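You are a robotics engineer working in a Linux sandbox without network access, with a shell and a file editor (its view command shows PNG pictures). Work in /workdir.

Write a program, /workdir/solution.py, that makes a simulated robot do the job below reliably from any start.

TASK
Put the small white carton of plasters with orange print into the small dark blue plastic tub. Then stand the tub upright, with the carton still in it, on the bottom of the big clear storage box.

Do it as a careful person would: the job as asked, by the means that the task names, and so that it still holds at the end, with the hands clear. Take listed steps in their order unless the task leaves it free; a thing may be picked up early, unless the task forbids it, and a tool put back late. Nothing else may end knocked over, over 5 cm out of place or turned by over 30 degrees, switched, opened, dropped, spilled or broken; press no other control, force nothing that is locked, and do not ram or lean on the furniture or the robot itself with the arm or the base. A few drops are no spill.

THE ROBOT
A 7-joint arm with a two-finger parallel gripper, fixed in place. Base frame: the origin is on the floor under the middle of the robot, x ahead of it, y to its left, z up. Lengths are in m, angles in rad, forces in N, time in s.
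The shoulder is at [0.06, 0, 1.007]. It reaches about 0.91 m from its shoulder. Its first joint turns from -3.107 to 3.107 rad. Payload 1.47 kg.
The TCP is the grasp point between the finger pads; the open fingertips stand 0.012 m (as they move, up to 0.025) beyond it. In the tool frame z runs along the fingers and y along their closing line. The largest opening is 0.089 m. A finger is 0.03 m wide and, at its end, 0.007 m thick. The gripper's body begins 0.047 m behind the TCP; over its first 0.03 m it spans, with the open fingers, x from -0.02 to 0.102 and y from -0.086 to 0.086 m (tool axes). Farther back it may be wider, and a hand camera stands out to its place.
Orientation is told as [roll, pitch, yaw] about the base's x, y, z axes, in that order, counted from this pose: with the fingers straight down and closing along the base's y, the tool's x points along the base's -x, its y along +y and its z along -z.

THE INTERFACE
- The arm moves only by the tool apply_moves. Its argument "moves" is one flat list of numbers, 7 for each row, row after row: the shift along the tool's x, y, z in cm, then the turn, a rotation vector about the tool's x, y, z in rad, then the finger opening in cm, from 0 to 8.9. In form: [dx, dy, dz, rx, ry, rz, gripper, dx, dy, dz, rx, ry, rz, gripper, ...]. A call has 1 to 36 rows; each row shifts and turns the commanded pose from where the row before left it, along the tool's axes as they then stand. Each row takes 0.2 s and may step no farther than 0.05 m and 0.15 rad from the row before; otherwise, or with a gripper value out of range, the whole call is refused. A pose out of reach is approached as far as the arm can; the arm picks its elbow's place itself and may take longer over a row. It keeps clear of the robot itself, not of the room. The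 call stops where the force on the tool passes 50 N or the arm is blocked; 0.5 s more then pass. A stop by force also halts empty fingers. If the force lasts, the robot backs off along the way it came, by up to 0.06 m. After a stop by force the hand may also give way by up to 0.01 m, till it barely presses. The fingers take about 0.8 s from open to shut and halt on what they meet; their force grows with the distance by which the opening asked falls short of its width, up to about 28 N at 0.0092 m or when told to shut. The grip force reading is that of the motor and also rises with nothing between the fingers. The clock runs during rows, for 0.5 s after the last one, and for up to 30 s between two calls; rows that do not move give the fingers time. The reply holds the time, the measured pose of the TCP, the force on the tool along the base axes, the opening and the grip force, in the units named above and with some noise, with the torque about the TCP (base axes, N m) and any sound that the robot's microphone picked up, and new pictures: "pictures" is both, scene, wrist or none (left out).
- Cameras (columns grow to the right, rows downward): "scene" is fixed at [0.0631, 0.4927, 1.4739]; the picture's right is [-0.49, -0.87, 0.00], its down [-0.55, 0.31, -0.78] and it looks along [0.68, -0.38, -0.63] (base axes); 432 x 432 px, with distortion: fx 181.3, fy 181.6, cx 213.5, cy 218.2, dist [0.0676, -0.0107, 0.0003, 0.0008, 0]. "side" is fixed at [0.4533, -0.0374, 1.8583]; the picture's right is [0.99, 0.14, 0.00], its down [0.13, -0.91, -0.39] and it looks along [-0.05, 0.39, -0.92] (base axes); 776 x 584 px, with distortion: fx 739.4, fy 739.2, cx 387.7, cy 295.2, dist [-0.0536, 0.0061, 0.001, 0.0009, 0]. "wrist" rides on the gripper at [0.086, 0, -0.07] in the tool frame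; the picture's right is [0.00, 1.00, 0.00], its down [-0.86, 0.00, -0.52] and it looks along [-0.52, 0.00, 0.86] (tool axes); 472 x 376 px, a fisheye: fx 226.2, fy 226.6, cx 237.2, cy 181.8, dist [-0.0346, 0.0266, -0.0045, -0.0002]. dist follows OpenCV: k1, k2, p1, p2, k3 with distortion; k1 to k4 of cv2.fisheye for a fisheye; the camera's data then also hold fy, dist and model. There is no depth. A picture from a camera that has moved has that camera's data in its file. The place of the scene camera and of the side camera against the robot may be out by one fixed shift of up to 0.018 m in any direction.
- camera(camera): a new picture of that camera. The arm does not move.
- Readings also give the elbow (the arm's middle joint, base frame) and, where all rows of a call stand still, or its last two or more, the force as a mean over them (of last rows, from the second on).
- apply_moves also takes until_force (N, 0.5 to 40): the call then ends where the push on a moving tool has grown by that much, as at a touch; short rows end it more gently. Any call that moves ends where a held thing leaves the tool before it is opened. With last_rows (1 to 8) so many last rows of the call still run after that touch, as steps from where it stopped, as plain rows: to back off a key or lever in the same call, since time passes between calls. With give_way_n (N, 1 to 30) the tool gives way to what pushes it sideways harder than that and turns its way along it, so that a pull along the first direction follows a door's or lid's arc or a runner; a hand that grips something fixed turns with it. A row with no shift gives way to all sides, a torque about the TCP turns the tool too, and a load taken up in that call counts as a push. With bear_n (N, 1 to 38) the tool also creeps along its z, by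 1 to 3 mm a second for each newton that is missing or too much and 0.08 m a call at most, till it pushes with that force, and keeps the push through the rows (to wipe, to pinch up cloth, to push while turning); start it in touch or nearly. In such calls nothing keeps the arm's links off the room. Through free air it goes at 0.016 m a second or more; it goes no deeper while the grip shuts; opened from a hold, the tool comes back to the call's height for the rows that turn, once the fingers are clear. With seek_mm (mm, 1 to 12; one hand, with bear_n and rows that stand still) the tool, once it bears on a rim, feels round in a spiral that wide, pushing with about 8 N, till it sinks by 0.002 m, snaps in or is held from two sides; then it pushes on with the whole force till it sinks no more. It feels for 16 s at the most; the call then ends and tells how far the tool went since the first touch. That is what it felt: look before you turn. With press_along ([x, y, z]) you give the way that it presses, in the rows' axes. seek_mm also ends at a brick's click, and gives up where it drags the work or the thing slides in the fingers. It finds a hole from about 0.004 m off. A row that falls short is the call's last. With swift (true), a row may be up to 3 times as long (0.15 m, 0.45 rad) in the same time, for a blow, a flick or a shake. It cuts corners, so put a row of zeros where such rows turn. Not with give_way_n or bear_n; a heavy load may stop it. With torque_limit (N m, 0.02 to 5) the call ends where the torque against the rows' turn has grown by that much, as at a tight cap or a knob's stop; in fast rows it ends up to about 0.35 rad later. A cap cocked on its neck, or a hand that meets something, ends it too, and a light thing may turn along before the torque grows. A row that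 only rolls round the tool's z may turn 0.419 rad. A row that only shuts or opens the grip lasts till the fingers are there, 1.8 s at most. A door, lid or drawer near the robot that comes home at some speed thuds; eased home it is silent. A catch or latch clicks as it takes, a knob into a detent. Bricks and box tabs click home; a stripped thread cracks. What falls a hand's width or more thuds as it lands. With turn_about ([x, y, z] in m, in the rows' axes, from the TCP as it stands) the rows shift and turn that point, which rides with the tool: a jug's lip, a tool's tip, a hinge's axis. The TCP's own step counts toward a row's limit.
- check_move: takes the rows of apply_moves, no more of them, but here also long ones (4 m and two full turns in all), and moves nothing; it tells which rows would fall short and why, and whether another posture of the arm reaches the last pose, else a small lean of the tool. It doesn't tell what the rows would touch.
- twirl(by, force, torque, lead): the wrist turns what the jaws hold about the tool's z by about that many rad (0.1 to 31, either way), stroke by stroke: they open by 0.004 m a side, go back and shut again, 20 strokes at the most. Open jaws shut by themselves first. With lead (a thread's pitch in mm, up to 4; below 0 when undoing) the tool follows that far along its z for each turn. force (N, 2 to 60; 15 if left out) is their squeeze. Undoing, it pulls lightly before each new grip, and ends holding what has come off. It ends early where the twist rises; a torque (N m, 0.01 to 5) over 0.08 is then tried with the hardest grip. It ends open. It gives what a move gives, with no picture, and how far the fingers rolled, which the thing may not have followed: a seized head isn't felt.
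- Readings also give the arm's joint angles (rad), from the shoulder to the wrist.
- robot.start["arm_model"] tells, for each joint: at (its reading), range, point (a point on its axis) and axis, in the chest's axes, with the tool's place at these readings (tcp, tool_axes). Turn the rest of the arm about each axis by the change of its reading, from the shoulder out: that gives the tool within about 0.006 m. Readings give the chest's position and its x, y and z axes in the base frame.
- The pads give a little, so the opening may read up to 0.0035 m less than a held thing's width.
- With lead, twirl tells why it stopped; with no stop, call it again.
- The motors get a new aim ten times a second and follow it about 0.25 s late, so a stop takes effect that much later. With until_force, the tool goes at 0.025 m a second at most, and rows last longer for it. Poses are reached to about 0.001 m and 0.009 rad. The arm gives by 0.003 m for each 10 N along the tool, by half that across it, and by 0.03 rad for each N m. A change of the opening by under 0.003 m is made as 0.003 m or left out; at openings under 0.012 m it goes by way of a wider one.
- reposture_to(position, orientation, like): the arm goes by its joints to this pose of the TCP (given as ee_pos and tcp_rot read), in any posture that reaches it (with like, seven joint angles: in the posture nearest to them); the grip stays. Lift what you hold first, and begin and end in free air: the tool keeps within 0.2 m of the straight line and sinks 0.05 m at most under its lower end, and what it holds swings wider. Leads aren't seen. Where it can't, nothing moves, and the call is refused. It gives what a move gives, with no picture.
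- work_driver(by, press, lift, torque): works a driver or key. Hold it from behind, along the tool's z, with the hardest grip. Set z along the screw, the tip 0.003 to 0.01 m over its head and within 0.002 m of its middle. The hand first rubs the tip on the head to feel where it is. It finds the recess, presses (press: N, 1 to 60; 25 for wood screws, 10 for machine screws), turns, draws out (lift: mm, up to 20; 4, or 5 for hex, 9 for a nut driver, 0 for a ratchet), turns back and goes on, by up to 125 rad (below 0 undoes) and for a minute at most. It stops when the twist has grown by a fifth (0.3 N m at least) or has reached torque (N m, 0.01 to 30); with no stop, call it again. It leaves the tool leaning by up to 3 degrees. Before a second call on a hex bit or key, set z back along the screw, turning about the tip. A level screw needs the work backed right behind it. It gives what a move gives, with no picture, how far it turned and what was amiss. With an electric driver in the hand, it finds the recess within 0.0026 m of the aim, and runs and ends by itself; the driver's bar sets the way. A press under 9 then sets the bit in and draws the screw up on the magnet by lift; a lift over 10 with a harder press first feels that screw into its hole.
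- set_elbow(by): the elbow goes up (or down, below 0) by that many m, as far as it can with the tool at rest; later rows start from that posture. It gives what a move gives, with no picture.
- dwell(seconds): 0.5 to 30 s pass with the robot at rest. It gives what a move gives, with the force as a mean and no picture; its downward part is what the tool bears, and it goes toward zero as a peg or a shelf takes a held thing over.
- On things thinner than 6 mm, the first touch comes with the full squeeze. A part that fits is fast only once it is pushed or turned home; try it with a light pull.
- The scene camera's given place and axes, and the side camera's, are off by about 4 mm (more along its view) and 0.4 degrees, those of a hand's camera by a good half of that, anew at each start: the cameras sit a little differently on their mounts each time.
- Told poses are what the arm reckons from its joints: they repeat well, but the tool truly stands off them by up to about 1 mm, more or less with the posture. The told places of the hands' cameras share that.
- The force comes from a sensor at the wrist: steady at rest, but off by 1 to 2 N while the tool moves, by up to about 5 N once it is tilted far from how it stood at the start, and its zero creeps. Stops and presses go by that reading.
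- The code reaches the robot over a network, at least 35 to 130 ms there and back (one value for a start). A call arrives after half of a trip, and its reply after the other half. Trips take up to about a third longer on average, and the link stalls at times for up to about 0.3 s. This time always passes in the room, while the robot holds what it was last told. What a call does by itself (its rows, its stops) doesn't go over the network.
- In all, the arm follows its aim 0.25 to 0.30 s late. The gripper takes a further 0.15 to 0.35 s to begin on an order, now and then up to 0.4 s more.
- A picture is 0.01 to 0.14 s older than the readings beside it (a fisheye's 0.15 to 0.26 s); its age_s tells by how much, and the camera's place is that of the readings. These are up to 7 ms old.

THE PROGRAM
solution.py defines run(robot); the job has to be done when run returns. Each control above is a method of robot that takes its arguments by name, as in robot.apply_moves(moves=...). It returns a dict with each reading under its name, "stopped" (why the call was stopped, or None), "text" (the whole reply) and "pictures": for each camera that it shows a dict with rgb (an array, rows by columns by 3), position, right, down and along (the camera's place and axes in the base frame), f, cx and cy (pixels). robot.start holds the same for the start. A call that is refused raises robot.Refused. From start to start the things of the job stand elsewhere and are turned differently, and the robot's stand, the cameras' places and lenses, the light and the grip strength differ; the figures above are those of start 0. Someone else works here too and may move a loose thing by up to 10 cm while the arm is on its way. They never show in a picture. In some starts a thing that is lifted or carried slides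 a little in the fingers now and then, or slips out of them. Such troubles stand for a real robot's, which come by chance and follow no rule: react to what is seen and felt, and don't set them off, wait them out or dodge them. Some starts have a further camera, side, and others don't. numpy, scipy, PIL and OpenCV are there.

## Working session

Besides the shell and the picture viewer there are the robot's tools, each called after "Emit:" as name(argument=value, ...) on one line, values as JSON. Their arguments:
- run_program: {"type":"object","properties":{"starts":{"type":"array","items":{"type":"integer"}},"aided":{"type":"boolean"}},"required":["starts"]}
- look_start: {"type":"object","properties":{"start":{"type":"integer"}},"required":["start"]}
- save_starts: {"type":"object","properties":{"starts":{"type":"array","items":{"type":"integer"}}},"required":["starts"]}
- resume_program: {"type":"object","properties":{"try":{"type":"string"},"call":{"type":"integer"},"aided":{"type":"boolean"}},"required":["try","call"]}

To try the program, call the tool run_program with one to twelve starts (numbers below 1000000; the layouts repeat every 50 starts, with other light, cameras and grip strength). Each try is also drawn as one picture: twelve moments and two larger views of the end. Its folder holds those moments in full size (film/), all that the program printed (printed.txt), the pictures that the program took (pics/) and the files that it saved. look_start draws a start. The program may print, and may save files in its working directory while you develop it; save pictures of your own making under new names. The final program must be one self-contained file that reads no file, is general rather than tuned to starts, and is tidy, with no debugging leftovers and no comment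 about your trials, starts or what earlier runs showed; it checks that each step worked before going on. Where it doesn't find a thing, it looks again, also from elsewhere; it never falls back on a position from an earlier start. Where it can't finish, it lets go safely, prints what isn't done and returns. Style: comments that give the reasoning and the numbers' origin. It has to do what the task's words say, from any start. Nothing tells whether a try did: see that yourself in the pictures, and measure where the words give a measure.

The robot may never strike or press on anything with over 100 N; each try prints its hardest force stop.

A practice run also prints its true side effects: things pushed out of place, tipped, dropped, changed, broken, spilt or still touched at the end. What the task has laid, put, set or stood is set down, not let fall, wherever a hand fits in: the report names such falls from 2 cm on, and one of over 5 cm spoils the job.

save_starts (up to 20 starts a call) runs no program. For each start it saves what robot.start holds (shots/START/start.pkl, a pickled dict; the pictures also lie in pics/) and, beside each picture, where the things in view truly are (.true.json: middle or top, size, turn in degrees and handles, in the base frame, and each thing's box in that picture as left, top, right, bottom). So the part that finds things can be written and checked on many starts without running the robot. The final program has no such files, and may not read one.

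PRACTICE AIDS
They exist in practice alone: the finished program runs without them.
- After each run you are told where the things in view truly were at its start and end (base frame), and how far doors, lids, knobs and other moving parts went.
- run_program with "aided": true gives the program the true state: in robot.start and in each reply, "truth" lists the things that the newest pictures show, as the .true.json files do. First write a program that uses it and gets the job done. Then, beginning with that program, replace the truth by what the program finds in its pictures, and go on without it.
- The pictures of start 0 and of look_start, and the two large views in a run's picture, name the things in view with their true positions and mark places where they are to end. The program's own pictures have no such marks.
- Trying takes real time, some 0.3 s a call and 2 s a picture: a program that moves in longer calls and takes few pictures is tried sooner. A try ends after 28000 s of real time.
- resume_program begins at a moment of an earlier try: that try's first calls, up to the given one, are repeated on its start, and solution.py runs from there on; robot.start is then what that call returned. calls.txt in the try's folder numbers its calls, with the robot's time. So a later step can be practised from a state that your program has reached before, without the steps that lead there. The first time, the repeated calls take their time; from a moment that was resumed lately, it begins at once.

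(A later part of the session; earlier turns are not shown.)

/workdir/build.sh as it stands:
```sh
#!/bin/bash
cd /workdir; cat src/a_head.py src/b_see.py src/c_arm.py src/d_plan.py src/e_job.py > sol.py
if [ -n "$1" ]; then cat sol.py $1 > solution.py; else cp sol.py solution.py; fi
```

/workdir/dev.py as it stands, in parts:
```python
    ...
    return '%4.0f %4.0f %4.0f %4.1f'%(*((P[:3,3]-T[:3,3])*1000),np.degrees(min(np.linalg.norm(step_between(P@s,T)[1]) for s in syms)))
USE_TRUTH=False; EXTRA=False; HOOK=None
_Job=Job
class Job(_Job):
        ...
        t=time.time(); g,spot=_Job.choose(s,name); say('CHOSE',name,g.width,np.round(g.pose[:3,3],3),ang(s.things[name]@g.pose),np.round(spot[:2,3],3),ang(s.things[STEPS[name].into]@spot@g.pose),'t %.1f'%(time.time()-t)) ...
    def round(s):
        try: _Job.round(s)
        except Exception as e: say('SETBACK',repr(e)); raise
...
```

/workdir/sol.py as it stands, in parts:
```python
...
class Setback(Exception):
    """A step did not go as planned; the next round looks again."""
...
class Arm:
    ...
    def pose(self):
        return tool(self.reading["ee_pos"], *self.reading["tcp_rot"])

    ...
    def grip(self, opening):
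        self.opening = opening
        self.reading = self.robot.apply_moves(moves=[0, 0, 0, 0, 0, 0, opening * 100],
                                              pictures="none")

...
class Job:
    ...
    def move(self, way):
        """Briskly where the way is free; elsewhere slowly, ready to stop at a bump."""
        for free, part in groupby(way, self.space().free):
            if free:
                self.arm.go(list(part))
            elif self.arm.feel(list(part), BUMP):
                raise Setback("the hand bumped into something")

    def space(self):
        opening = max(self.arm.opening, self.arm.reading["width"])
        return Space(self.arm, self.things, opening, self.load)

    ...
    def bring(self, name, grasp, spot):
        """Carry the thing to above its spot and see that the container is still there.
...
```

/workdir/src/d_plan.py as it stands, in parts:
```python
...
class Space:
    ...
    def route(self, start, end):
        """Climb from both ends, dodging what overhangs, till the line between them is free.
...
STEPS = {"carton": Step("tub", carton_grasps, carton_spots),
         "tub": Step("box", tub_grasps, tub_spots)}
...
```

View /workdir/v/a.png

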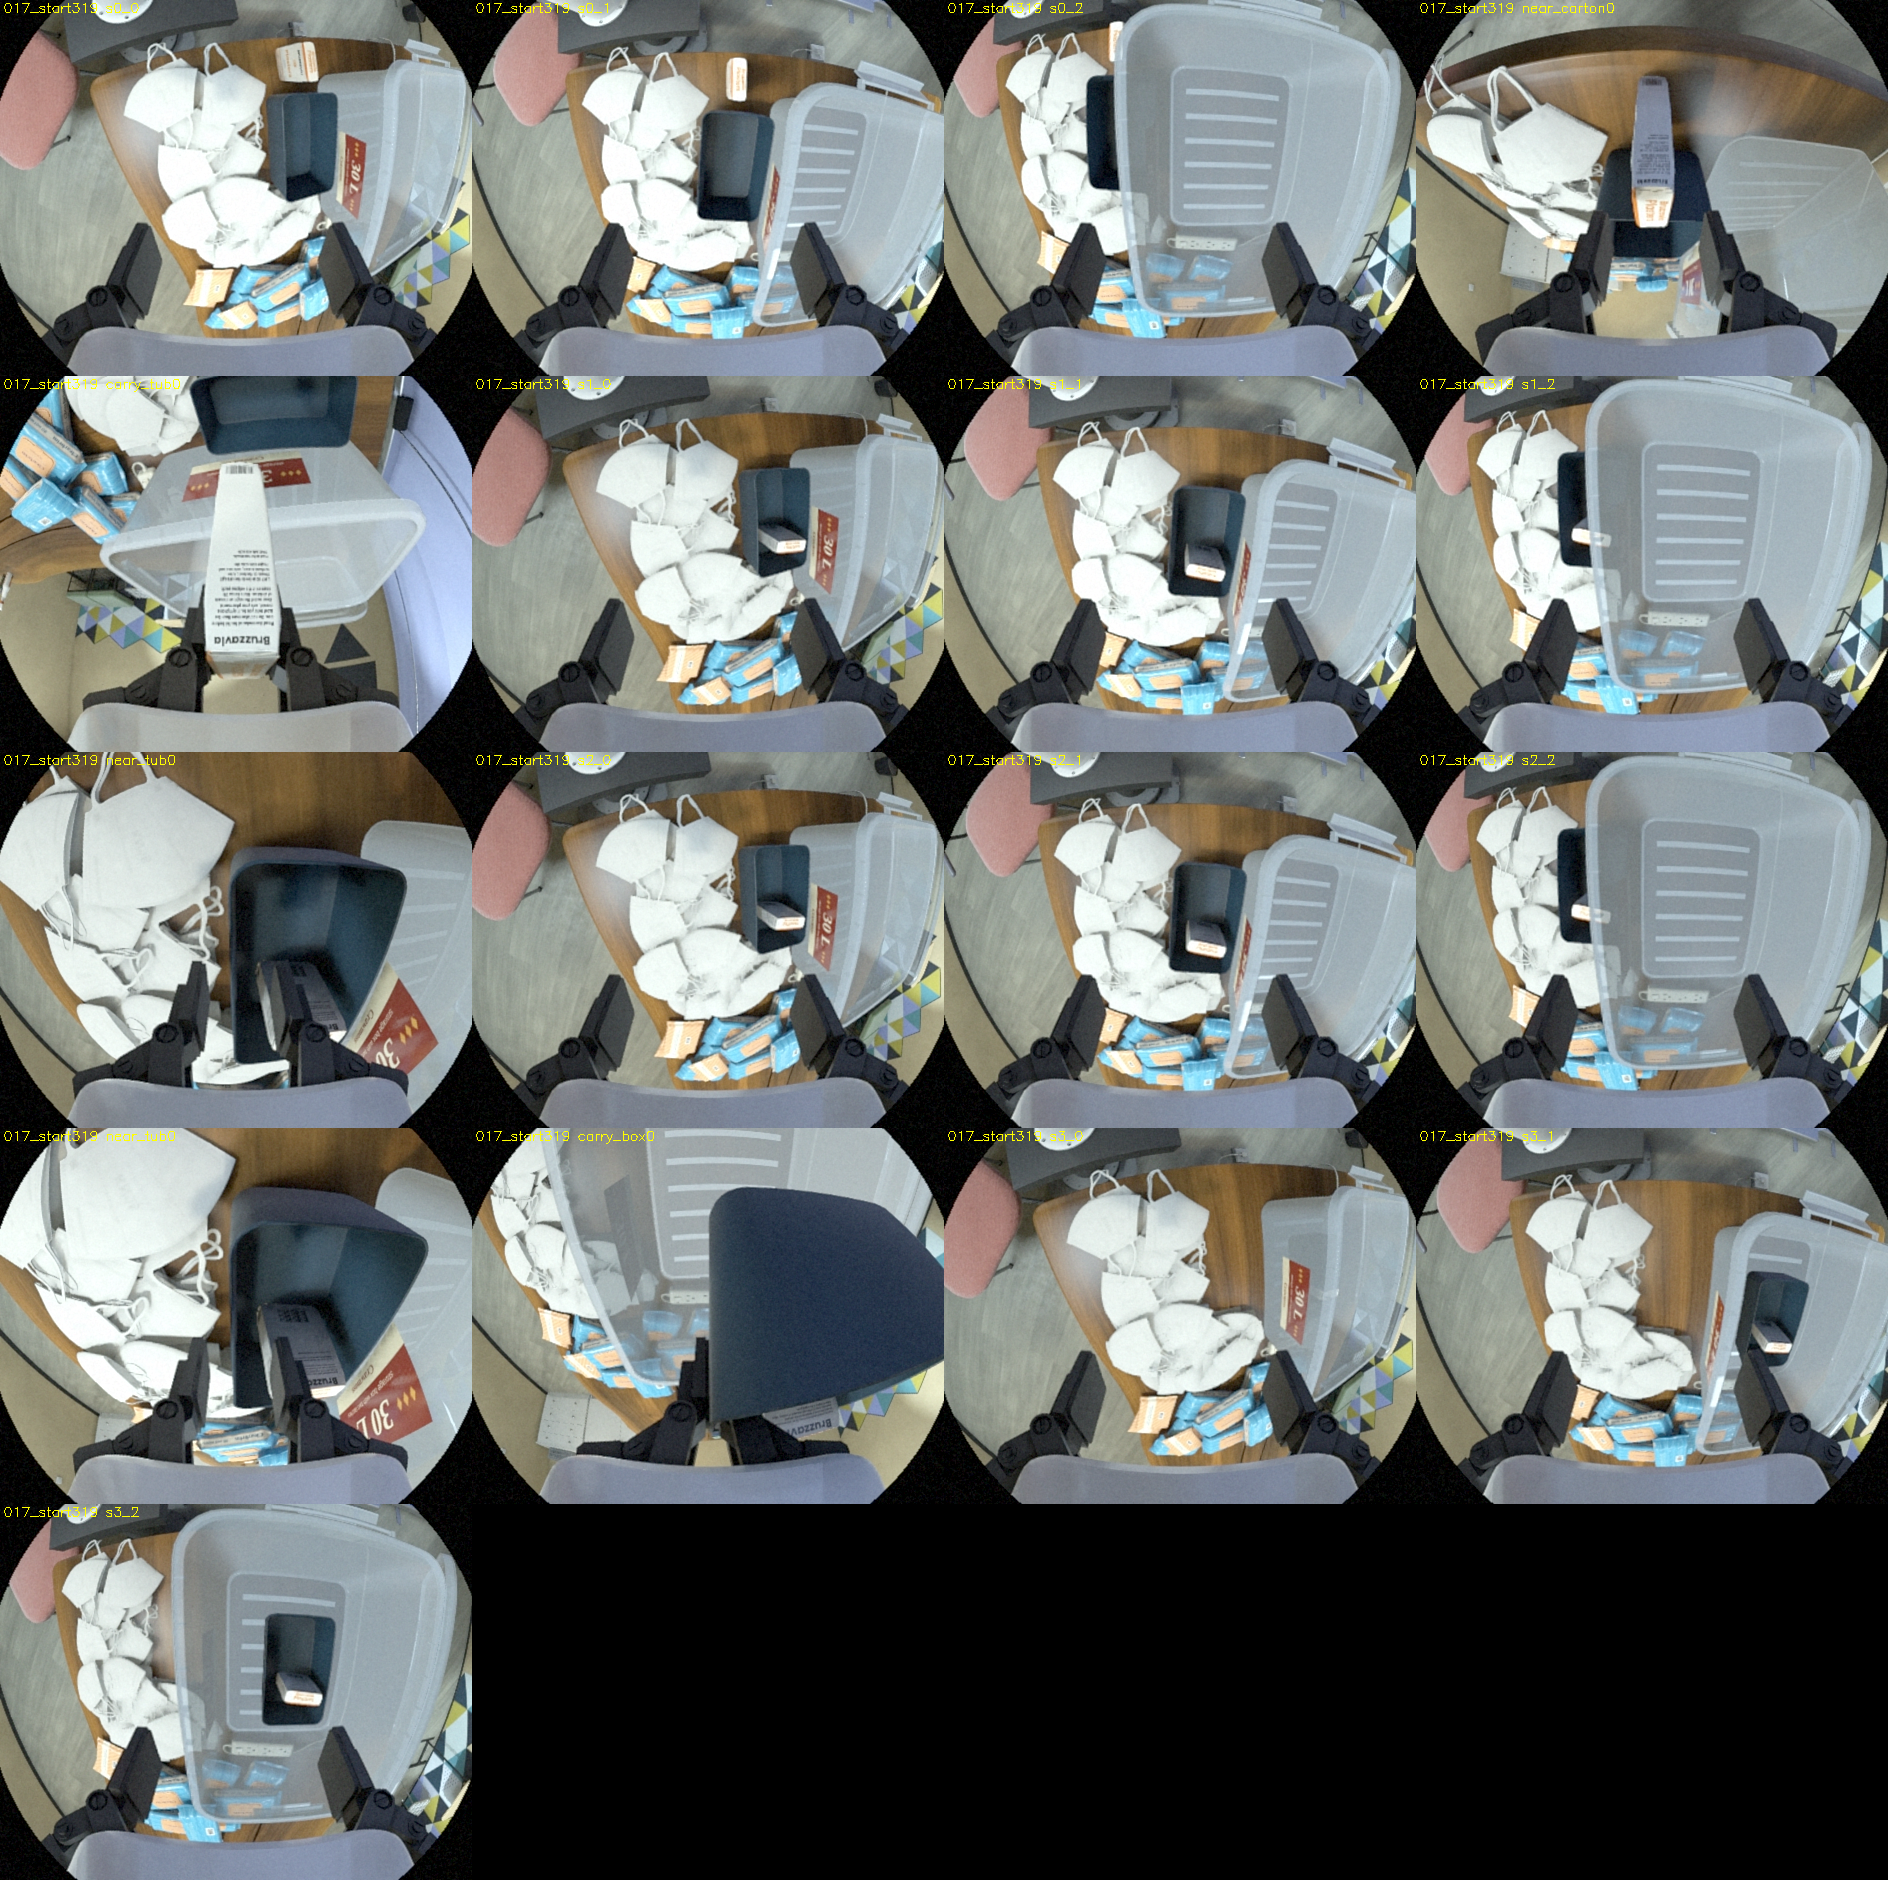

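```bash
cd /workdir; cp -r src bak/src_017
python3 - <<'EOF'
s=open('dev6.py').read()
s=s.replace("USE_TRUTH=False; EXTRA=False; HOOK=None","USE_TRUTH=False; EXTRA=False; HOOK=None; DROP=None")
s=s.replace("    def round(s):\n","""    def bring(s,name,grasp,spot):
        global DROP
        if DROP==name:
            DROP=None; h=np.random.default_rng(int(s.arm.robot.start['pictures']['wrist']['rgb'].sum())).uniform(0.03,0.12); z=s.arm.pose[2,3]
            there,_=s.space().route(s.arm.pose,s.things[STEPS[name].into]@spot@grasp.pose)
            k=next((i for i,p in enumerate(there) if p[2,3]>z+h),len(there)-1)
            s.move(there[1:k+1]); s.arm.grip(grasp.width+0.008); s.arm.grip(0.0 if name=='tub' else 0.015); raise Setback('dev drop from %.3f'%(s.arm.pose[2,3]-z))
        return _Job.bring(s,name,grasp,spot)
    def round(s):
""")
open('dev6.py','w').write(s)
EOF
(cat dev6.py; echo; echo "DROP='carton'") > dev.py; ./build.sh dev.py; python3 -c "import solution"
```

```text
(no output)
```

Emit:
run_program(starts=[367,369,355,374], aided=true)

```text
start 367: the program ran to its end; ended at 270 s after 92 calls; force stops 0; side effects: none; picture: runs/018_start367/film.png
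truly, at the start (base frame, m): box of plasters middle [0.371, 0.21, 0.812], turned 166.0 degrees; small plastic tub middle [0.54, 0.232, 0.805], turned -4.0 degrees; storage box top [0.597, 0.449, 0.764], turned -1.0 degrees; face mask middle [0.427, -0.007, 0.782], its own corners [[0.51, -0.016, 0.782], [0.403, -0.091, 0.779], [0.358, 0.058, 0.779], [0.493, 0.027, 0.785]], 100% lying open; face mask middle [0.389, 0.106, 0.774], its own corners [[0.314, 0.105, 0.761], [0.429, 0.18, 0.772], [0.458, 0.041, 0.788], [0.324, 0.08, 0.764]], 100% lying open; face mask middle [0.356, 0.003, 0.761], its own corners [[0.293, -0.021, 0.751], [0.412, -0.065, 0.765], [0.391, 0.089, 0.764], [0.287, 0.009, 0.734]], 100% lying open; face mask middle [0.458, 0.015, 0.775], its own corners [[0.397, -0.019, 0.771], [0.534, -0.027, 0.768], [0.48, 0.105, 0.786], [0.381, 0.013, 0.772]], 100% lying open; face mask middle [0.471, 0.12, 0.772], its own corners [[0.535, 0.16, 0.762], [0.402, 0.172, 0.761], [0.454, 0.026, 0.772], [0.541, 0.142, 0.782]], 100% lying open; face mask middle [0.498, 0.093, 0.763], its own corners [[0.501, 0.169, 0.761], [0.581, 0.064, 0.761], [0.43, 0.026, 0.766], [0.472, 0.166, 0.761]], 100% lying open; face mask middle [0.545, 0.021, 0.78], its own corners [[0.538, 0.089, 0.778], [0.619, -0.023, 0.778], [0.477, -0.043, 0.774], [0.518, 0.09, 0.782]], 100% lying open; face mask middle [0.527, 0.077, 0.771], its own corners [[0.454, 0.068, 0.767], [0.57, 0.152, 0.779], [0.593, 0.011, 0.766], [0.46, 0.044, 0.767]], 100% lying open; face mask middle [0.557, 0.071, 0.765], its own corners [[0.536, -0.001, 0.764], [0.64, 0.089, 0.765], [0.513, 0.155, 0.762], [0.511, 0.013, 0.766]], 100% lying open; face mask middle [0.579, 0.024, 0.776], its own corners [[0.513, 0.058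, 0.786], [0.566, -0.061, 0.761], [0.67, 0.051, 0.786], [0.523, 0.079, 0.782]], 100% lying open; face mask middle [0.665, 0.07, 0.796], its own corners [[0.743, 0.043, 0.794], [0.624, -0.004, 0.781], [0.61, 0.149, 0.807], [0.735, 0.078, 0.797]], 100% lying open; face mask middle [0.674, -0.011, 0.794], its own corners [[0.732, 0.02, 0.796], [0.676, -0.092, 0.768], [0.584, 0.012, 0.801], [0.715, 0.058, 0.798]], 100% lying open; face mask middle [0.681, 0.02, 0.771], its own corners [[0.688, -0.058, 0.761], [0.603, 0.055, 0.775], [0.741, 0.092, 0.782], [0.726, -0.044, 0.762]], 100% lying open
truly, at the end (base frame, m): box of plasters middle [0.653, 0.442, 0.819], turned -172.0 degrees; small plastic tub middle [0.603, 0.449, 0.809], turned -1.0 degrees; storage box top [0.596, 0.452, 0.764], turned -1.0 degrees; left box latch middle [0.348, 0.457, 0.972], turned to 150.2 degrees (shut 0.0, open 150.0); storage box middle [0.596, 0.452, 0.882], turned -1.0 degrees; storage box lid middle [0.6, 0.704, 0.908], turned -1.0 degrees; right box latch middle [0.835, 0.447, 0.968], turned to 176.0 degrees (shut 0.0, open 150.0)
truly, parts that move: left box latch turns from 0 (shut) to 150 (open) degrees: 150.1 at the start, 150.1 to 150.2 on the way, 150.2 at the end; right box latch turns from 0 (shut) to 150 (open) degrees: 176 at the start, 176 to 176 on the way, 176 at the end; power strip switch turns from -12 (shut) to 12 (open) degrees: -12 at the start, -12 to -12 on the way, -12 at the end
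Setback: dev drop from 0.062
Done: the tub stands in the box with the carton in it.

start 369: the program ran to its end; ended at 183 s after 64 calls; force stops 0; side effects: none; picture: runs/018_start369/film.png
truly, at the start (base frame, m): box of plasters middle [0.275, 0.285, 0.812], turned 0.0 degrees; small plastic tub middle [0.44, 0.282, 0.805], turned -4.0 degrees; storage box top [0.497, 0.499, 0.764], turned -1.0 degrees; left box latch middle [0.25, 0.502, 0.972], turned to 150.1 degrees (shut 0.0, open 150.0); face mask middle [0.289, 0.156, 0.774], its own corners [[0.214, 0.155, 0.761], [0.329, 0.23, 0.772], [0.358, 0.091, 0.788], [0.224, 0.13, 0.764]], 100% lying open; face mask middle [0.371, 0.17, 0.772], its own corners [[0.435, 0.21, 0.762], [0.302, 0.222, 0.761], [0.354, 0.076, 0.772], [0.441, 0.192, 0.782]], 100% lying open; storage box middle [0.497, 0.499, 0.882], turned -1.0 degrees; face mask middle [0.427, 0.127, 0.771], its own corners [[0.354, 0.118, 0.767], [0.47, 0.202, 0.779], [0.493, 0.061, 0.766], [0.36, 0.094, 0.767]], 100% lying open; face mask middle [0.457, 0.121, 0.765], its own corners [[0.436, 0.049, 0.764], [0.54, 0.139, 0.765], [0.413, 0.205, 0.762], [0.411, 0.063, 0.766]], 100% lying open; face mask middle [0.398, 0.143, 0.763], its own corners [[0.401, 0.219, 0.761], [0.481, 0.114, 0.761], [0.33, 0.076, 0.766], [0.372, 0.216, 0.761]], 100% lying open; face mask middle [0.565, 0.12, 0.796], its own corners [[0.643, 0.093, 0.794], [0.524, 0.046, 0.781], [0.51, 0.199, 0.807], [0.635, 0.128, 0.797]], 100% lying open; face mask middle [0.358, 0.065, 0.775], its own corners [[0.297, 0.031, 0.771], [0.434, 0.023, 0.768], [0.38, 0.155, 0.786], [0.281, 0.063, 0.772]], 100% lying open; face mask middle [0.603, 0.212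, 0.794], its own corners [[0.602, 0.285, 0.799], [0.519, 0.188, 0.797], [0.668, 0.143, 0.793], [0.624, 0.285, 0.796]], 100% lying open; face mask middle [0.63, 0.249, 0.787], its own corners [[0.687, 0.202, 0.78], [0.625, 0.333, 0.804], [0.543, 0.217, 0.787], [0.68, 0.193, 0.782]], 100% lying open; face mask middle [0.586, 0.163, 0.776], its own corners [[0.64, 0.216, 0.779], [0.504, 0.183, 0.777], [0.59, 0.068, 0.767], [0.648, 0.191, 0.781]], 100% lying open; face mask middle [0.615, 0.163, 0.786], its own corners [[0.677, 0.205, 0.778], [0.621, 0.079, 0.785], [0.522, 0.182, 0.79], [0.661, 0.221, 0.778]], 100% lying open
truly, at the end (base frame, m): box of plasters middle [0.268, 0.273, 0.812], turned -2.0 degrees; small plastic tub middle [0.44, 0.282, 0.805], turned -4.0 degrees; storage box top [0.497, 0.499, 0.764], turned -1.0 degrees; left box latch middle [0.25, 0.502, 0.972], turned to 150.1 degrees (shut 0.0, open 150.0); face mask middle [0.289, 0.156, 0.774], its own corners [[0.214, 0.155, 0.761], [0.329, 0.23, 0.772], [0.358, 0.091, 0.788], [0.224, 0.13, 0.764]], 100% lying open; face mask middle [0.371, 0.17, 0.772], its own corners [[0.435, 0.21, 0.762], [0.302, 0.222, 0.761], [0.354, 0.076, 0.772], [0.441, 0.192, 0.782]], 100% lying open; face mask middle [0.427, 0.127, 0.771], its own corners [[0.354, 0.118, 0.767], [0.47, 0.202, 0.779], [0.493, 0.061, 0.766], [0.36, 0.094, 0.767]], 100% lying open; storage box middle [0.497, 0.499, 0.882], turned -1.0 degrees; face mask middle [0.398, 0.143, 0.763], its own corners [[0.401, 0.219, 0.761], [0.481, 0.114, 0.761], [0.33, 0.076, 0.766], [0.372, 0.216, 0.761]], 100% lying open; face mask middle [0.358, 0.065, 0.775], its own corners [[0.297, 0.031, 0.771], [0.434, 0.023, 0.768], [0.38, 0.155, 0.786],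 [0.281, 0.063, 0.772]], 100% lying open; face mask middle [0.457, 0.121, 0.765], its own corners [[0.436, 0.049, 0.764], [0.54, 0.139, 0.765], [0.413, 0.205, 0.762], [0.411, 0.063, 0.766]], 100% lying open; face mask middle [0.565, 0.12, 0.796], its own corners [[0.643, 0.093, 0.794], [0.524, 0.046, 0.781], [0.51, 0.199, 0.807], [0.635, 0.128, 0.797]], 100% lying open; face mask middle [0.327, 0.043, 0.782], its own corners [[0.41, 0.034, 0.782], [0.303, -0.041, 0.779], [0.258, 0.108, 0.779], [0.393, 0.077, 0.785]], 100% lying open; face mask middle [0.603, 0.212, 0.794], its own corners [[0.602, 0.285, 0.799], [0.519, 0.188, 0.797], [0.668, 0.143, 0.793], [0.624, 0.285, 0.796]], 100% lying open; face mask middle [0.445, 0.071, 0.78], its own corners [[0.438, 0.139, 0.778], [0.519, 0.027, 0.778], [0.377, 0.007, 0.774], [0.418, 0.14, 0.782]], 100% lying open; face mask middle [0.256, 0.053, 0.761], its own corners [[0.193, 0.029, 0.751], [0.312, -0.015, 0.765], [0.291, 0.139, 0.764], [0.187, 0.059, 0.734]], 100% lying open
truly, parts that move: left box latch turns from 0 (shut) to 150 (open) degrees: 150.1 at the start, 150.1 to 150.1 on the way, 150.1 at the end; right box latch turns from 0 (shut) to 150 (open) degrees: 176 at the start, 176 to 176 on the way, 176 at the end
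Setback: dev drop from 0.050
Setback: the carton met something on its way down
Setback: the carton met something on its way down
Setback: the carton met something on its way down
Setback: the carton met something on its way down
Setback: the carton met something on its way down
Setback: the carton met something on its way down
Setback: the carton met something on its way down
Setback: the carton met something on its way down
Setback: the carton met something on its way down
Not done: the carton was not seen in the tub.
Not done: the tub was not seen in the box.

start 355: the program ran to its end; ended at 246 s after 92 calls; force stops 0; side effects: none; picture: runs/018_start355/film.png
truly, at the start (base frame, m): box of plasters middle [0.31, 0.281, 0.812], turned -177.0 degrees; small plastic tub middle [0.49, 0.282, 0.805], turned -4.0 degrees; storage box top [0.547, 0.499, 0.764], turned -1.0 degrees; left box latch middle [0.3, 0.502, 0.972], turned to 150.1 degrees (shut 0.0, open 150.0); face mask middle [0.339, 0.156, 0.774], its own corners [[0.264, 0.155, 0.761], [0.379, 0.23, 0.772], [0.408, 0.091, 0.788], [0.274, 0.13, 0.764]], 100% lying open; face mask middle [0.421, 0.17, 0.772], its own corners [[0.485, 0.21, 0.762], [0.352, 0.222, 0.761], [0.404, 0.076, 0.772], [0.491, 0.192, 0.782]], 100% lying open
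truly, at the end (base frame, m): box of plasters middle [0.608, 0.475, 0.819], turned -164.0 degrees; small plastic tub middle [0.559, 0.497, 0.809], turned -1.0 degrees; storage box top [0.547, 0.499, 0.764], turned -1.0 degrees; left box latch middle [0.3, 0.502, 0.972], turned to 150.1 degrees (shut 0.0, open 150.0); storage box middle [0.547, 0.499, 0.882], turned -1.0 degrees; right box latch middle [0.787, 0.496, 0.968], turned to 176.0 degrees (shut 0.0, open 150.0); face mask middle [0.68, 0.249, 0.787], its own corners [[0.737, 0.202, 0.78], [0.675, 0.333, 0.804], [0.593, 0.217, 0.787], [0.73, 0.193, 0.782]], 100% lying open; face mask middle [0.339, 0.156, 0.774], its own corners [[0.264, 0.155, 0.761], [0.379, 0.23, 0.772], [0.408, 0.091, 0.788], [0.274, 0.13, 0.764]], 100% lying open; storage box lid middle [0.551, 0.753, 0.907], turned -1.0 degrees
truly, parts that move: left box latch turns from 0 (shut) to 150 (open) degrees: 150.1 at the start, 150.1 to 150.1 on the way, 150.1 at the end; right box latch turns from 0 (shut) to 150 (open) degrees: 176 at the start, 176 to 176 on the way, 176 at the end; power strip switch turns from -12 (shut) to 12 (open) degrees: -12 at the start, -12 to -12 on the way, -12 at the end
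Setback: dev drop from 0.049
Done: the tub stands in the box with the carton in it.

start 374: the program ran to its end; ended at 244 s after 92 calls; force stops 0; side effects: none; picture: runs/018_start374/film.png
truly, at the start (base frame, m): box of plasters middle [0.375, 0.235, 0.812], turned 0.0 degrees; small plastic tub middle [0.54, 0.232, 0.805], turned -4.0 degrees; storage box top [0.597, 0.449, 0.764], turned -1.0 degrees; face mask middle [0.427, -0.007, 0.782], its own corners [[0.51, -0.016, 0.782], [0.403, -0.091, 0.779], [0.358, 0.058, 0.779], [0.493, 0.027, 0.785]], 100% lying open; face mask middle [0.389, 0.106, 0.774], its own corners [[0.314, 0.105, 0.761], [0.429, 0.18, 0.772], [0.458, 0.041, 0.788], [0.324, 0.08, 0.764]], 100% lying open; face mask middle [0.356, 0.003, 0.761], its own corners [[0.293, -0.021, 0.751], [0.412, -0.065, 0.765], [0.391, 0.089, 0.764], [0.287, 0.009, 0.734]], 100% lying open; face mask middle [0.471, 0.12, 0.772], its own corners [[0.535, 0.16, 0.762], [0.402, 0.172, 0.761], [0.454, 0.026, 0.772], [0.541, 0.142, 0.782]], 100% lying open; face mask middle [0.458, 0.015, 0.775], its own corners [[0.397, -0.019, 0.771], [0.534, -0.027, 0.768], [0.48, 0.105, 0.786], [0.381, 0.013, 0.772]], 100% lying open; face mask middle [0.498, 0.093, 0.763], its own corners [[0.501, 0.169, 0.761], [0.581, 0.064, 0.761], [0.43, 0.026, 0.766], [0.472, 0.166, 0.761]], 100% lying open; face mask middle [0.545, 0.021, 0.78], its own corners [[0.538, 0.089, 0.778], [0.619, -0.023, 0.778], [0.477, -0.043, 0.774], [0.518, 0.09, 0.782]], 100% lying open; face mask middle [0.527, 0.077, 0.771], its own corners [[0.454, 0.068, 0.767], [0.57, 0.152, 0.779], [0.593, 0.011, 0.766], [0.46, 0.044, 0.767]], 100% lying open; left box latch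 middle [0.35, 0.452, 0.972], turned to 150.1 degrees (shut 0.0, open 150.0); face mask middle [0.557, 0.071, 0.765], its own corners [[0.536, -0.001, 0.764], [0.64, 0.089, 0.765], [0.513, 0.155, 0.762], [0.511, 0.013, 0.766]], 100% lying open; face mask middle [0.665, 0.07, 0.796], its own corners [[0.743, 0.043, 0.794], [0.624, -0.004, 0.781], [0.61, 0.149, 0.807], [0.735, 0.078, 0.797]], 100% lying open; face mask middle [0.579, 0.024, 0.776], its own corners [[0.513, 0.058, 0.786], [0.566, -0.061, 0.761], [0.67, 0.051, 0.786], [0.523, 0.079, 0.782]], 100% lying open
truly, at the end (base frame, m): box of plasters middle [0.652, 0.43, 0.819], turned 8.0 degrees; small plastic tub middle [0.611, 0.448, 0.809], turned -1.0 degrees; storage box top [0.597, 0.449, 0.764], turned -1.0 degrees; left box latch middle [0.35, 0.452, 0.972], turned to 150.1 degrees (shut 0.0, open 150.0); storage box middle [0.597, 0.449, 0.882], turned -1.0 degrees; storage box lid middle [0.601, 0.703, 0.907], turned -1.0 degrees; right box latch middle [0.837, 0.446, 0.968], turned to 176.0 degrees (shut 0.0, open 150.0)
truly, parts that move: left box latch turns from 0 (shut) to 150 (open) degrees: 150.1 at the start, 150.1 to 150.1 on the way, 150.1 at the end; right box latch turns from 0 (shut) to 150 (open) degrees: 176 at the start, 176 to 176 on the way, 176 at the end; power strip switch turns from -12 (shut) to 12 (open) degrees: -12 at the start, -12 to -12 on the way, -12 at the end
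Setback: dev drop from 0.075
Done: the tub stands in the box with the carton in it.
```

```bash
cd /workdir; cut -c1-175 runs/018_start369/log.txt | tr -s ' ' | sed -n 1,62p; echo ......; cut -c1-175 runs/018_start369/log.txt | tr -s ' '| tail -12
```

```text
 apply_moves 6 1.9 [0.3773, 0.2671, 1.1499] [0.0, 0.0, 0.0] [0.2, 0.0, -0.2] 0.0887 q7 -2.44 
 reposture_to 0 3.0 [0.36, 0.2398, 1.1497] [0.002, -0.001, 0.0] [0.1, 0.0, 0.0] 0.0887 q7 -2.391 
 apply_moves 12 6.1 [0.36, 0.0602, 1.1208] [0.296, 0.098, -0.146] [0.2, -0.2, 0.0] 0.0887 q7 -2.615 
 apply_moves 1 7.0 [0.3601, 0.0604, 1.1209] [0.295, 0.098, -0.147] [0.2, -0.1, -0.1] 0.0887 q7 -2.613 
 apply_moves 12 12.0 [0.3606, 0.2397, 1.1502] [0.003, 0.106, -0.005] [-0.2, 0.0, -0.1] 0.0887 q7 -2.436 
 apply_moves 11 16.7 [0.4429, 0.3938, 1.1502] [0.002, 0.149, 0.0] [-0.1, -0.1, -0.3] 0.0887 q7 -2.424 
FIND s0_ box 3 True 0.66 -0 -4 0 0.0 25s
FIND s0_ tub 3 True 0.82 -1 -4 0 0.3 22s
FIND s0_ carton 3 True 0.90 -0 -3 0 1.3 23s
 check every row is in reach
CHOSE carton 0.026 [0. 0. 0.03] [-0. -0.52 0.02] [-0.04 0. ] [ 0. -0.52 1.35] t 18.7
 apply_moves 1 49.5 [0.4428, 0.3936, 1.1503] [0.002, 0.149, 0.002] [-0.1, -0.1, -0.1] 0.0499 q7 -2.424 
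 apply_moves 15 53.4 [0.2412, 0.2803, 1.0408] [-0.005, -0.529, 0.028] [0.4, -0.3, 0.2] 0.0499 q7 -1.707 
 apply_moves 9 55.9 [0.2394, 0.2809, 0.9161] [0.004, -0.52, 0.023] [0.4, -0.3, 0.3] 0.0499 q7 -1.496 
 apply_moves 6 6.0 57.8 [0.2399, 0.2813, 0.904] [0.004, -0.52, 0.023] [0.2, -0.5, 0.1] 0.0499 q7 -1.464 
CONFIRM near_carton 0.80 0 -3 0 0.5 moved 2
 apply_moves 18 6.0 63.9 [0.2755, 0.281, 0.8426] [-0.007, -0.526, -0.003] [0.2, -0.3, 0.3] 0.0499 q7 -1.258 
 apply_moves 1 65.3 [0.2756, 0.2811, 0.8426] [-0.007, -0.525, -0.009] [0.2, -0.2, 0.2] 0.0255 q7 -1.255 
 apply_moves 14 6.0 70.1 [0.26, 0.2808, 0.8925] [-0.007, -0.525, -0.007] [0.3, -0.2, -0.2] 0.0255 q7 -1.419 
 apply_moves 1 71.3 [0.2601, 0.2808, 0.8925] [-0.007, -0.525, -0.007] [0.3, -0.2, 0.0] 0.0345 q7 -1.419 
 apply_moves 1 72.6 [0.2601, 0.2808, 0.8925] [-0.009, -0.525, -0.007] [0.3, -0.3, 0.3] 0.0255 q7 -1.421 
SETBACK Setback('dev drop from 0.050')
 apply_moves 12 6.0 75.8 [0.255, 0.2707, 0.9298] [-0.007, -0.525, -0.009] [0.3, -0.2, -0.2] 0.0255 q7 -1.525 
 apply_moves 5 77.5 [0.2655, 0.2567, 0.9428] [0.003, -0.527, -0.013] [0.2, -0.1, 0.1] 0.0255 q7 -1.59 
 apply_moves 12 6.0 80.6 [0.2654, 0.2675, 0.906] [-0.007, -0.525, -0.007] [0.4, -0.3, -0.1] 0.0255 q7 -1.491 
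 apply_moves 36 9.0 83.9 [0.2698, 0.2727, 0.8924] [-0.002, -0.52, -0.002] [-0.1, 0.1, 0.9] 0.0255 q7 -1.464 stopped in row 13: the force on the tool 
SETBACK Setback('the carton met something on its way down')
 apply_moves 12 6.0 87.1 [0.2648, 0.2572, 0.929] [0.007, -0.522, -0.007] [0.2, -0.1, -0.1] 0.0255 q7 -1.574 
 apply_moves 4 88.6 [0.2649, 0.2567, 0.9436] [0.0, -0.52, -0.012] [0.3, -0.2, 0.0] 0.0255 q7 -1.602 
 apply_moves 12 6.0 91.7 [0.2653, 0.2669, 0.9049] [-0.002, -0.529, -0.01] [0.3, -0.3, 0.1] 0.0255 q7 -1.487 
 apply_moves 36 9.0 94.9 [0.2703, 0.2737, 0.8925] [-0.007, -0.522, -0.009] [-0.1, 0.0, 1.2] 0.0255 q7 -1.457 stopped in row 13: the force on the tool 
SETBACK Setback('the carton met something on its way down')
 apply_moves 12 6.0 98.1 [0.2652, 0.2578, 0.9298] [0.001, -0.524, -0.014] [0.1, -0.1, -0.1] 0.0255 q7 -1.571 
 apply_moves 4 99.5 [0.2651, 0.2562, 0.942] [-0.003, -0.522, 0.0] [0.2, -0.2, 0.1] 0.0255 q7 -1.611 
 apply_moves 12 6.0 102.6 [0.2659, 0.2676, 0.9061] [0.004, -0.525, -0.012] [0.2, -0.2, 0.0] 0.0252 q7 -1.497 
 apply_moves 36 9.0 105.9 [0.2693, 0.2735, 0.8926] [-0.012, -0.524, -0.005] [0.2, 0.0, 1.2] 0.0255 q7 -1.459 stopped in row 13: the force on the tool 
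SETBACK Setback('the carton met something on its way down')
 apply_moves 12 6.0 109.1 [0.265, 0.2571, 0.929] [-0.001, -0.526, -0.01] [0.2, -0.2, -0.1] 0.0252 q7 -1.573 
 apply_moves 4 110.5 [0.265, 0.2575, 0.9435] [0.002, -0.515, -0.012] [0.3, -0.1, 0.0] 0.0255 q7 -1.614 
 apply_moves 12 6.0 113.6 [0.2661, 0.2666, 0.9048] [-0.002, -0.525, -0.011] [0.3, -0.4, 0.1] 0.0252 q7 -1.501 
 apply_moves 36 9.0 116.8 [0.2696, 0.2732, 0.8927] [-0.005, -0.527, -0.009] [0.0, -0.3, 0.7] 0.0252 q7 -1.457 stopped in row 12: the force on the tool 
SETBACK Setback('the carton met something on its way down')
 apply_moves 12 6.0 120.0 [0.2648, 0.2576, 0.9293] [-0.003, -0.527, -0.009] [0.2, -0.3, 0.0] 0.0252 q7 -1.574 
 apply_moves 4 121.5 [0.2648, 0.2567, 0.9436] [-0.003, -0.527, -0.01] [-0.1, -0.1, 0.0] 0.0252 q7 -1.607 
 apply_moves 12 6.0 124.5 [0.2654, 0.2667, 0.9055] [0.007, -0.522, -0.007] [0.2, -0.3, 0.1] 0.0252 q7 -1.515 
 apply_moves 36 9.0 127.7 [0.2702, 0.273, 0.8925] [-0.007, -0.52, -0.011] [0.0, -0.2, 1.1] 0.0252 q7 -1.468 stopped in row 13: the force on the tool 
SETBACK Setback('the carton met something on its way down')
 apply_moves 12 6.0 130.9 [0.2649, 0.2578, 0.9297] [-0.009, -0.52, -0.011] [0.0, -0.2, 0.0] 0.0252 q7 -1.585 
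 apply_moves 4 132.4 [0.2661, 0.2568, 0.9426] [0.0, -0.522, -0.007] [0.0, -0.2, 0.0] 0.0252 q7 -1.621 
 apply_moves 12 6.0 135.4 [0.2648, 0.2664, 0.9059] [0.01, -0.524, -0.01] [0.1, -0.3, 0.0] 0.0252 q7 -1.511 
 apply_moves 36 9.0 138.7 [0.2707, 0.2732, 0.8925] [-0.01, -0.531, -0.003] [0.0, -0.2, 1.0] 0.0252 q7 -1.463 stopped in row 13: the force on the tool 
SETBACK Setback('the carton met something on its way down')
 apply_moves 12 6.0 141.9 [0.2652, 0.2576, 0.9294] [0.002, -0.523, -0.01] [0.2, -0.1, 0.0] 0.0252 q7 -1.588 
 apply_moves 4 143.4 [0.265, 0.2572, 0.9432] [-0.012, -0.531, -0.003] [0.2, -0.3, 0.0] 0.0252 q7 -1.614 
 apply_moves 12 6.0 146.5 [0.2657, 0.2659, 0.9051] [0.007, -0.525, -0.014] [0.2, -0.5, 0.0] 0.0252 q7 -1.511 
 apply_moves 36 9.0 149.7 [0.2696, 0.2741, 0.8927] [0.002, -0.515, -0.01] [0.0, -0.1, 0.7] 0.0252 q7 -1.482 stopped in row 13: the force on the tool 
SETBACK Setback('the carton met something on its way down')
 apply_moves 12 6.0 152.9 [0.2645, 0.2585, 0.9293] [0.0, -0.515, -0.01] [0.2, -0.3, 0.0] 0.0252 q7 -1.599 
 apply_moves 4 154.4 [0.2648, 0.257, 0.9435] [0.0, -0.527, -0.009] [0.3, -0.4, 0.0] 0.0252 q7 -1.62 
 apply_moves 12 6.0 157.4 [0.2663, 0.2668, 0.9052] [-0.002, -0.527, -0.009] [0.0, -0.4, 0.3] 0.0252 q7 -1.515 
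 apply_moves 36 9.0 160.6 [0.2698, 0.2723, 0.8925] [0.002, -0.518, -0.011] [0.1, -0.3, 0.7] 0.0252 q7 -1.484 stopped in row 13: the force on the tool 
SETBACK Setback('the carton met something on its way down')
......
 apply_moves 12 6.0 157.4 [0.2663, 0.2668, 0.9052] [-0.002, -0.527, -0.009] [0.0, -0.4, 0.3] 0.0252 q7 -1.515 
 apply_moves 36 9.0 160.6 [0.2698, 0.2723, 0.8925] [0.002, -0.518, -0.011] [0.1, -0.3, 0.7] 0.0252 q7 -1.484 stopped in row 13: the force on the tool 
SETBACK Setback('the carton met something on its way down')
 apply_moves 12 6.0 163.8 [0.265, 0.2574, 0.9291] [0.002, -0.518, -0.011] [0.3, -0.3, 0.0] 0.0252 q7 -1.6 
 apply_moves 4 165.3 [0.2648, 0.2565, 0.9436] [0.0, -0.527, -0.011] [0.0, -0.3, 0.2] 0.0252 q7 -1.623 
 apply_moves 12 6.0 168.4 [0.2651, 0.2666, 0.9052] [0.0, -0.527, -0.009] [0.2, -0.5, 0.3] 0.0252 q7 -1.517 
 apply_moves 36 9.0 171.7 [0.2706, 0.2735, 0.8926] [-0.004, -0.52, -0.01] [0.0, -0.4, 1.1] 0.0252 q7 -1.484 stopped in row 13: the force on the tool 
 apply_moves 30 6.0 173.0 [0.2704, 0.2732, 0.8926] [-0.006, -0.52, -0.009] [-0.1, -0.6, 1.3] 0.0252 q7 -1.485 stopped in row 3: the force on the tool 
 apply_moves 1 174.5 [0.2704, 0.2732, 0.8925] [-0.006, -0.52, -0.009] [0.2, -0.4, 0.4] 0.0371 q7 -1.485 
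 apply_moves 20 6.0 179.3 [0.2652, 0.2631, 0.9669] [-0.006, -0.52, -0.009] [0.3, -0.3, 0.2] 0.0371 q7 -1.672 
 apply_moves 13 182.6 [0.3602, 0.2386, 1.1509] [0.003, 0.099, 0.002] [-0.2, 0.2, 0.2] 0.0371 q7 -2.416 
END {'box of plasters': {'name': 'box of plasters', 'centre': [0.275, 0.285, 0.812], 'size': [0.072, 0.026, 0.105], 'yaw': 0.0, 'tilt': 0, 'foot_top_z': [0.76, 0.865]}, 'small
```

```bash
cd /workdir; cut -c1-175 runs/018_start367/log.txt | tr -s ' ' | sed -n '20,$p' | grep -v "0.0888\|0.0887"
```

```text
 apply_moves 1 71.4 [0.3729, 0.2038, 0.9061] [0.007, -0.52, -0.276] [0.0, 0.0, 0.3] 0.0343 q7 -1.491 
 apply_moves 1 72.6 [0.373, 0.2038, 0.9049] [0.007, -0.52, -0.276] [0.0, -0.1, 0.1] 0.0151 q7 -1.487 
SETBACK Setback('dev drop from 0.062')
 apply_moves 6 6.0 74.5 [0.3677, 0.2043, 0.9177] [0.007, -0.52, -0.276] [0.1, -0.1, 0.1] 0.0151 q7 -1.503 
 apply_moves 15 78.1 [0.3587, 0.0608, 1.1205] [0.295, 0.094, -0.152] [0.0, 0.0, -0.3] 0.0151 q7 -2.391 
FIND s1_ box 3 True 0.57 4 3 0 0.5 12s
FIND s1_ tub 3 True 0.75 1 0 0 0.5 1s
FIND s1_ carton 3 True 0.86 2 -1 0 1.2 1s
 check every row is in reach
CHOSE carton 0.026 [0. 0. 0.03] [ 0. -0.52 -0.3 ] [ 0.04 -0.008] [-0. -0.52 0.07] t 9.9
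 apply_moves 1 109.6 [0.4444, 0.3941, 1.1489] [-0.009, 0.15, -0.002] [-0.1, -0.1, -0.2] 0.05 q7 -2.512 
 apply_moves 14 113.2 [0.3396, 0.2129, 1.028] [0.005, -0.52, -0.306] [-0.2, -0.2, -0.1] 0.05 q7 -1.48 
 apply_moves 9 115.6 [0.3403, 0.2136, 0.9159] [-0.004, -0.524, -0.291] [0.1, -0.3, 0.0] 0.05 q7 -1.307 
 apply_moves 6 6.0 117.5 [0.34, 0.2128, 0.9036] [0.0, -0.532, -0.302] [-0.1, -0.1, 0.1] 0.05 q7 -1.265 
CONFIRM near_carton 0.72 1 -1 0 1.5 moved 2
 apply_moves 17 6.0 123.3 [0.3715, 0.2037, 0.8436] [0.005, -0.52, -0.305] [0.1, -0.1, 0.1] 0.05 q7 -1.185 
 apply_moves 1 124.7 [0.3714, 0.2037, 0.8437] [0.005, -0.52, -0.305] [0.2, -0.1, 0.2] 0.0257 q7 -1.185 
 apply_moves 21 6.0 129.9 [0.3709, 0.1985, 0.9312] [0.005, -0.52, -0.308] [-0.1, -0.2, -0.1] 0.0251 q7 -1.4 
 apply_moves 17 134.0 [0.5858, 0.1864, 0.9953] [-0.007, -0.52, 0.075] [-0.3, 0.1, 0.0] 0.0251 q7 -2.445 
CONFIRM carry_tub 0.67 5 3 0 0.4 moved 5
 apply_moves 23 6.0 141.2 [0.5897, 0.2048, 0.9089] [0.01, -0.525, 0.068] [0.0, -0.2, -0.1] 0.0251 q7 -2.058 
 apply_moves 36 9.0 149.3 [0.587, 0.2217, 0.8527] [0.002, -0.525, 0.071] [-0.2, -0.2, 0.5] 0.0251 q7 -1.808 stopped in row 36: the force on the tool 
 apply_moves 1 150.5 [0.5869, 0.2212, 0.8527] [0.0, -0.525, 0.071] [0.0, -0.2, -0.1] 0.0373 q7 -1.81 
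 apply_moves 34 6.0 158.3 [0.5773, 0.1917, 0.9906] [-0.002, -0.527, 0.073] [0.1, -0.1, 0.2] 0.0373 q7 -2.407 
 apply_moves 17 162.3 [0.3613, 0.06, 1.1204] [0.297, 0.101, -0.154] [0.3, -0.3, 0.0] 0.0373 q7 -2.32 
FIND s2_ box 3 True 0.57 2 1 0 0.5 12s
FIND s2_ tub 3 True 0.76 2 -1 4 1.7 1s
FIND s2_ carton 3 True 0.83 1 -1 7 2.7 1s
 check every row is in reach
CHOSE tub 0.003 [-0.03 -0.058 0.065] [ 0.09 -0.28 -0.1 ] [0. 0.] [ 0.09 -0.25 -0.05] t 10.3
 apply_moves 1 194.3 [0.4436, 0.3936, 1.15] [-0.003, 0.148, 0.003] [0.2, 0.1, 0.2] 0.0356 q7 -2.546 
 apply_moves 15 198.1 [0.4855, 0.171, 1.0202] [0.087, -0.274, -0.105] [-0.4, -0.3, 0.0] 0.0356 q7 -2.253 
 apply_moves 9 200.5 [0.4866, 0.1718, 0.9081] [0.094, -0.278, -0.107] [-0.4, -0.6, 0.0] 0.0356 q7 -2.26 
 apply_moves 6 6.0 202.3 [0.4869, 0.1717, 0.8952] [0.093, -0.278, -0.107] [0.1, -0.1, 0.2] 0.0356 q7 -2.279 
CONFIRM near_tub 0.69 0 1 4 2.2 moved 3
 apply_moves 17 6.0 208.2 [0.5016, 0.1774, 0.8284] [0.084, -0.272, -0.115] [0.2, -0.1, 0.2] 0.0356 q7 -2.88 
 apply_moves 1 209.6 [0.5015, 0.1774, 0.8283] [0.086, -0.273, -0.115] [0.2, -0.3, -0.1] 0.0027 q7 -2.882 
 apply_moves 23 6.0 215.4 [0.477, 0.1473, 0.9153] [0.084, -0.269, -0.117] [-0.1, 0.1, -1.4] 0.0027 q7 -2.244 
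 apply_moves 4 216.8 [0.4768, 0.1428, 0.9285] [0.082, -0.276, -0.117] [0.1, -0.2, -1.3] 0.0027 q7 -2.239 
 apply_moves 9 6.0 219.2 [0.4663, 0.1322, 0.9528] [0.089, -0.272, -0.117] [-0.1, -0.1, -1.4] 0.0027 q7 -2.238 
 apply_moves 24 224.8 [0.566, 0.3934, 1.1162] [0.094, -0.251, -0.042] [-0.3, -0.1, -1.5] 0.0027 q7 -2.615 
CONFIRM carry_box 0.38 1 -1 0 0.2 moved 2
 apply_moves 36 6.0 234.6 [0.5674, 0.392, 0.9479] [0.091, -0.246, -0.033] [0.2, -0.3, -1.2] 0.0027 q7 -2.672 
 apply_moves 13 6.0 237.8 [0.5681, 0.3926, 0.8907] [0.091, -0.246, -0.033] [-0.1, -0.2, -1.1] 0.0027 q7 -2.71 
 apply_moves 36 9.0 245.4 [0.5674, 0.3905, 0.8346] [0.094, -0.265, -0.042] [-0.4, -0.3, 1.8] 0.0027 q7 -2.745 stopped in row 35: the force on the tool 
 apply_moves 1 246.7 [0.5671, 0.3903, 0.8342] [0.093, -0.255, -0.04] [0.2, -0.4, 0.1] 0.0149 q7 -2.747 
 apply_moves 19 6.0 251.4 [0.5672, 0.3847, 0.9093] [0.094, -0.256, -0.04] [0.3, -0.3, 0.1] 0.0149 q7 -2.7 
 apply_moves 27 257.5 [0.3623, 0.0596, 1.1216] [0.298, 0.104, -0.152] [0.9, -0.1, 0.5] 0.0149 q7 -2.393 
FIND s3_ box 3 True 0.54 1 5 0 0.1 13s
FIND s3_ tub 3 True 0.84 2 -1 6 0.9 1s
FIND s3_ carton 3 True 0.82 -2 -2 9 2.3 1s
END {'box of plasters': {'name': 'box of plasters', 'centre': [0.653, 0.442, 0.819], 'size': [0.072, 0.026, 0.105], 'yaw': -172.0, 'tilt': 0, 'foot_top_z': [0.767, 0.872]}, 's
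```

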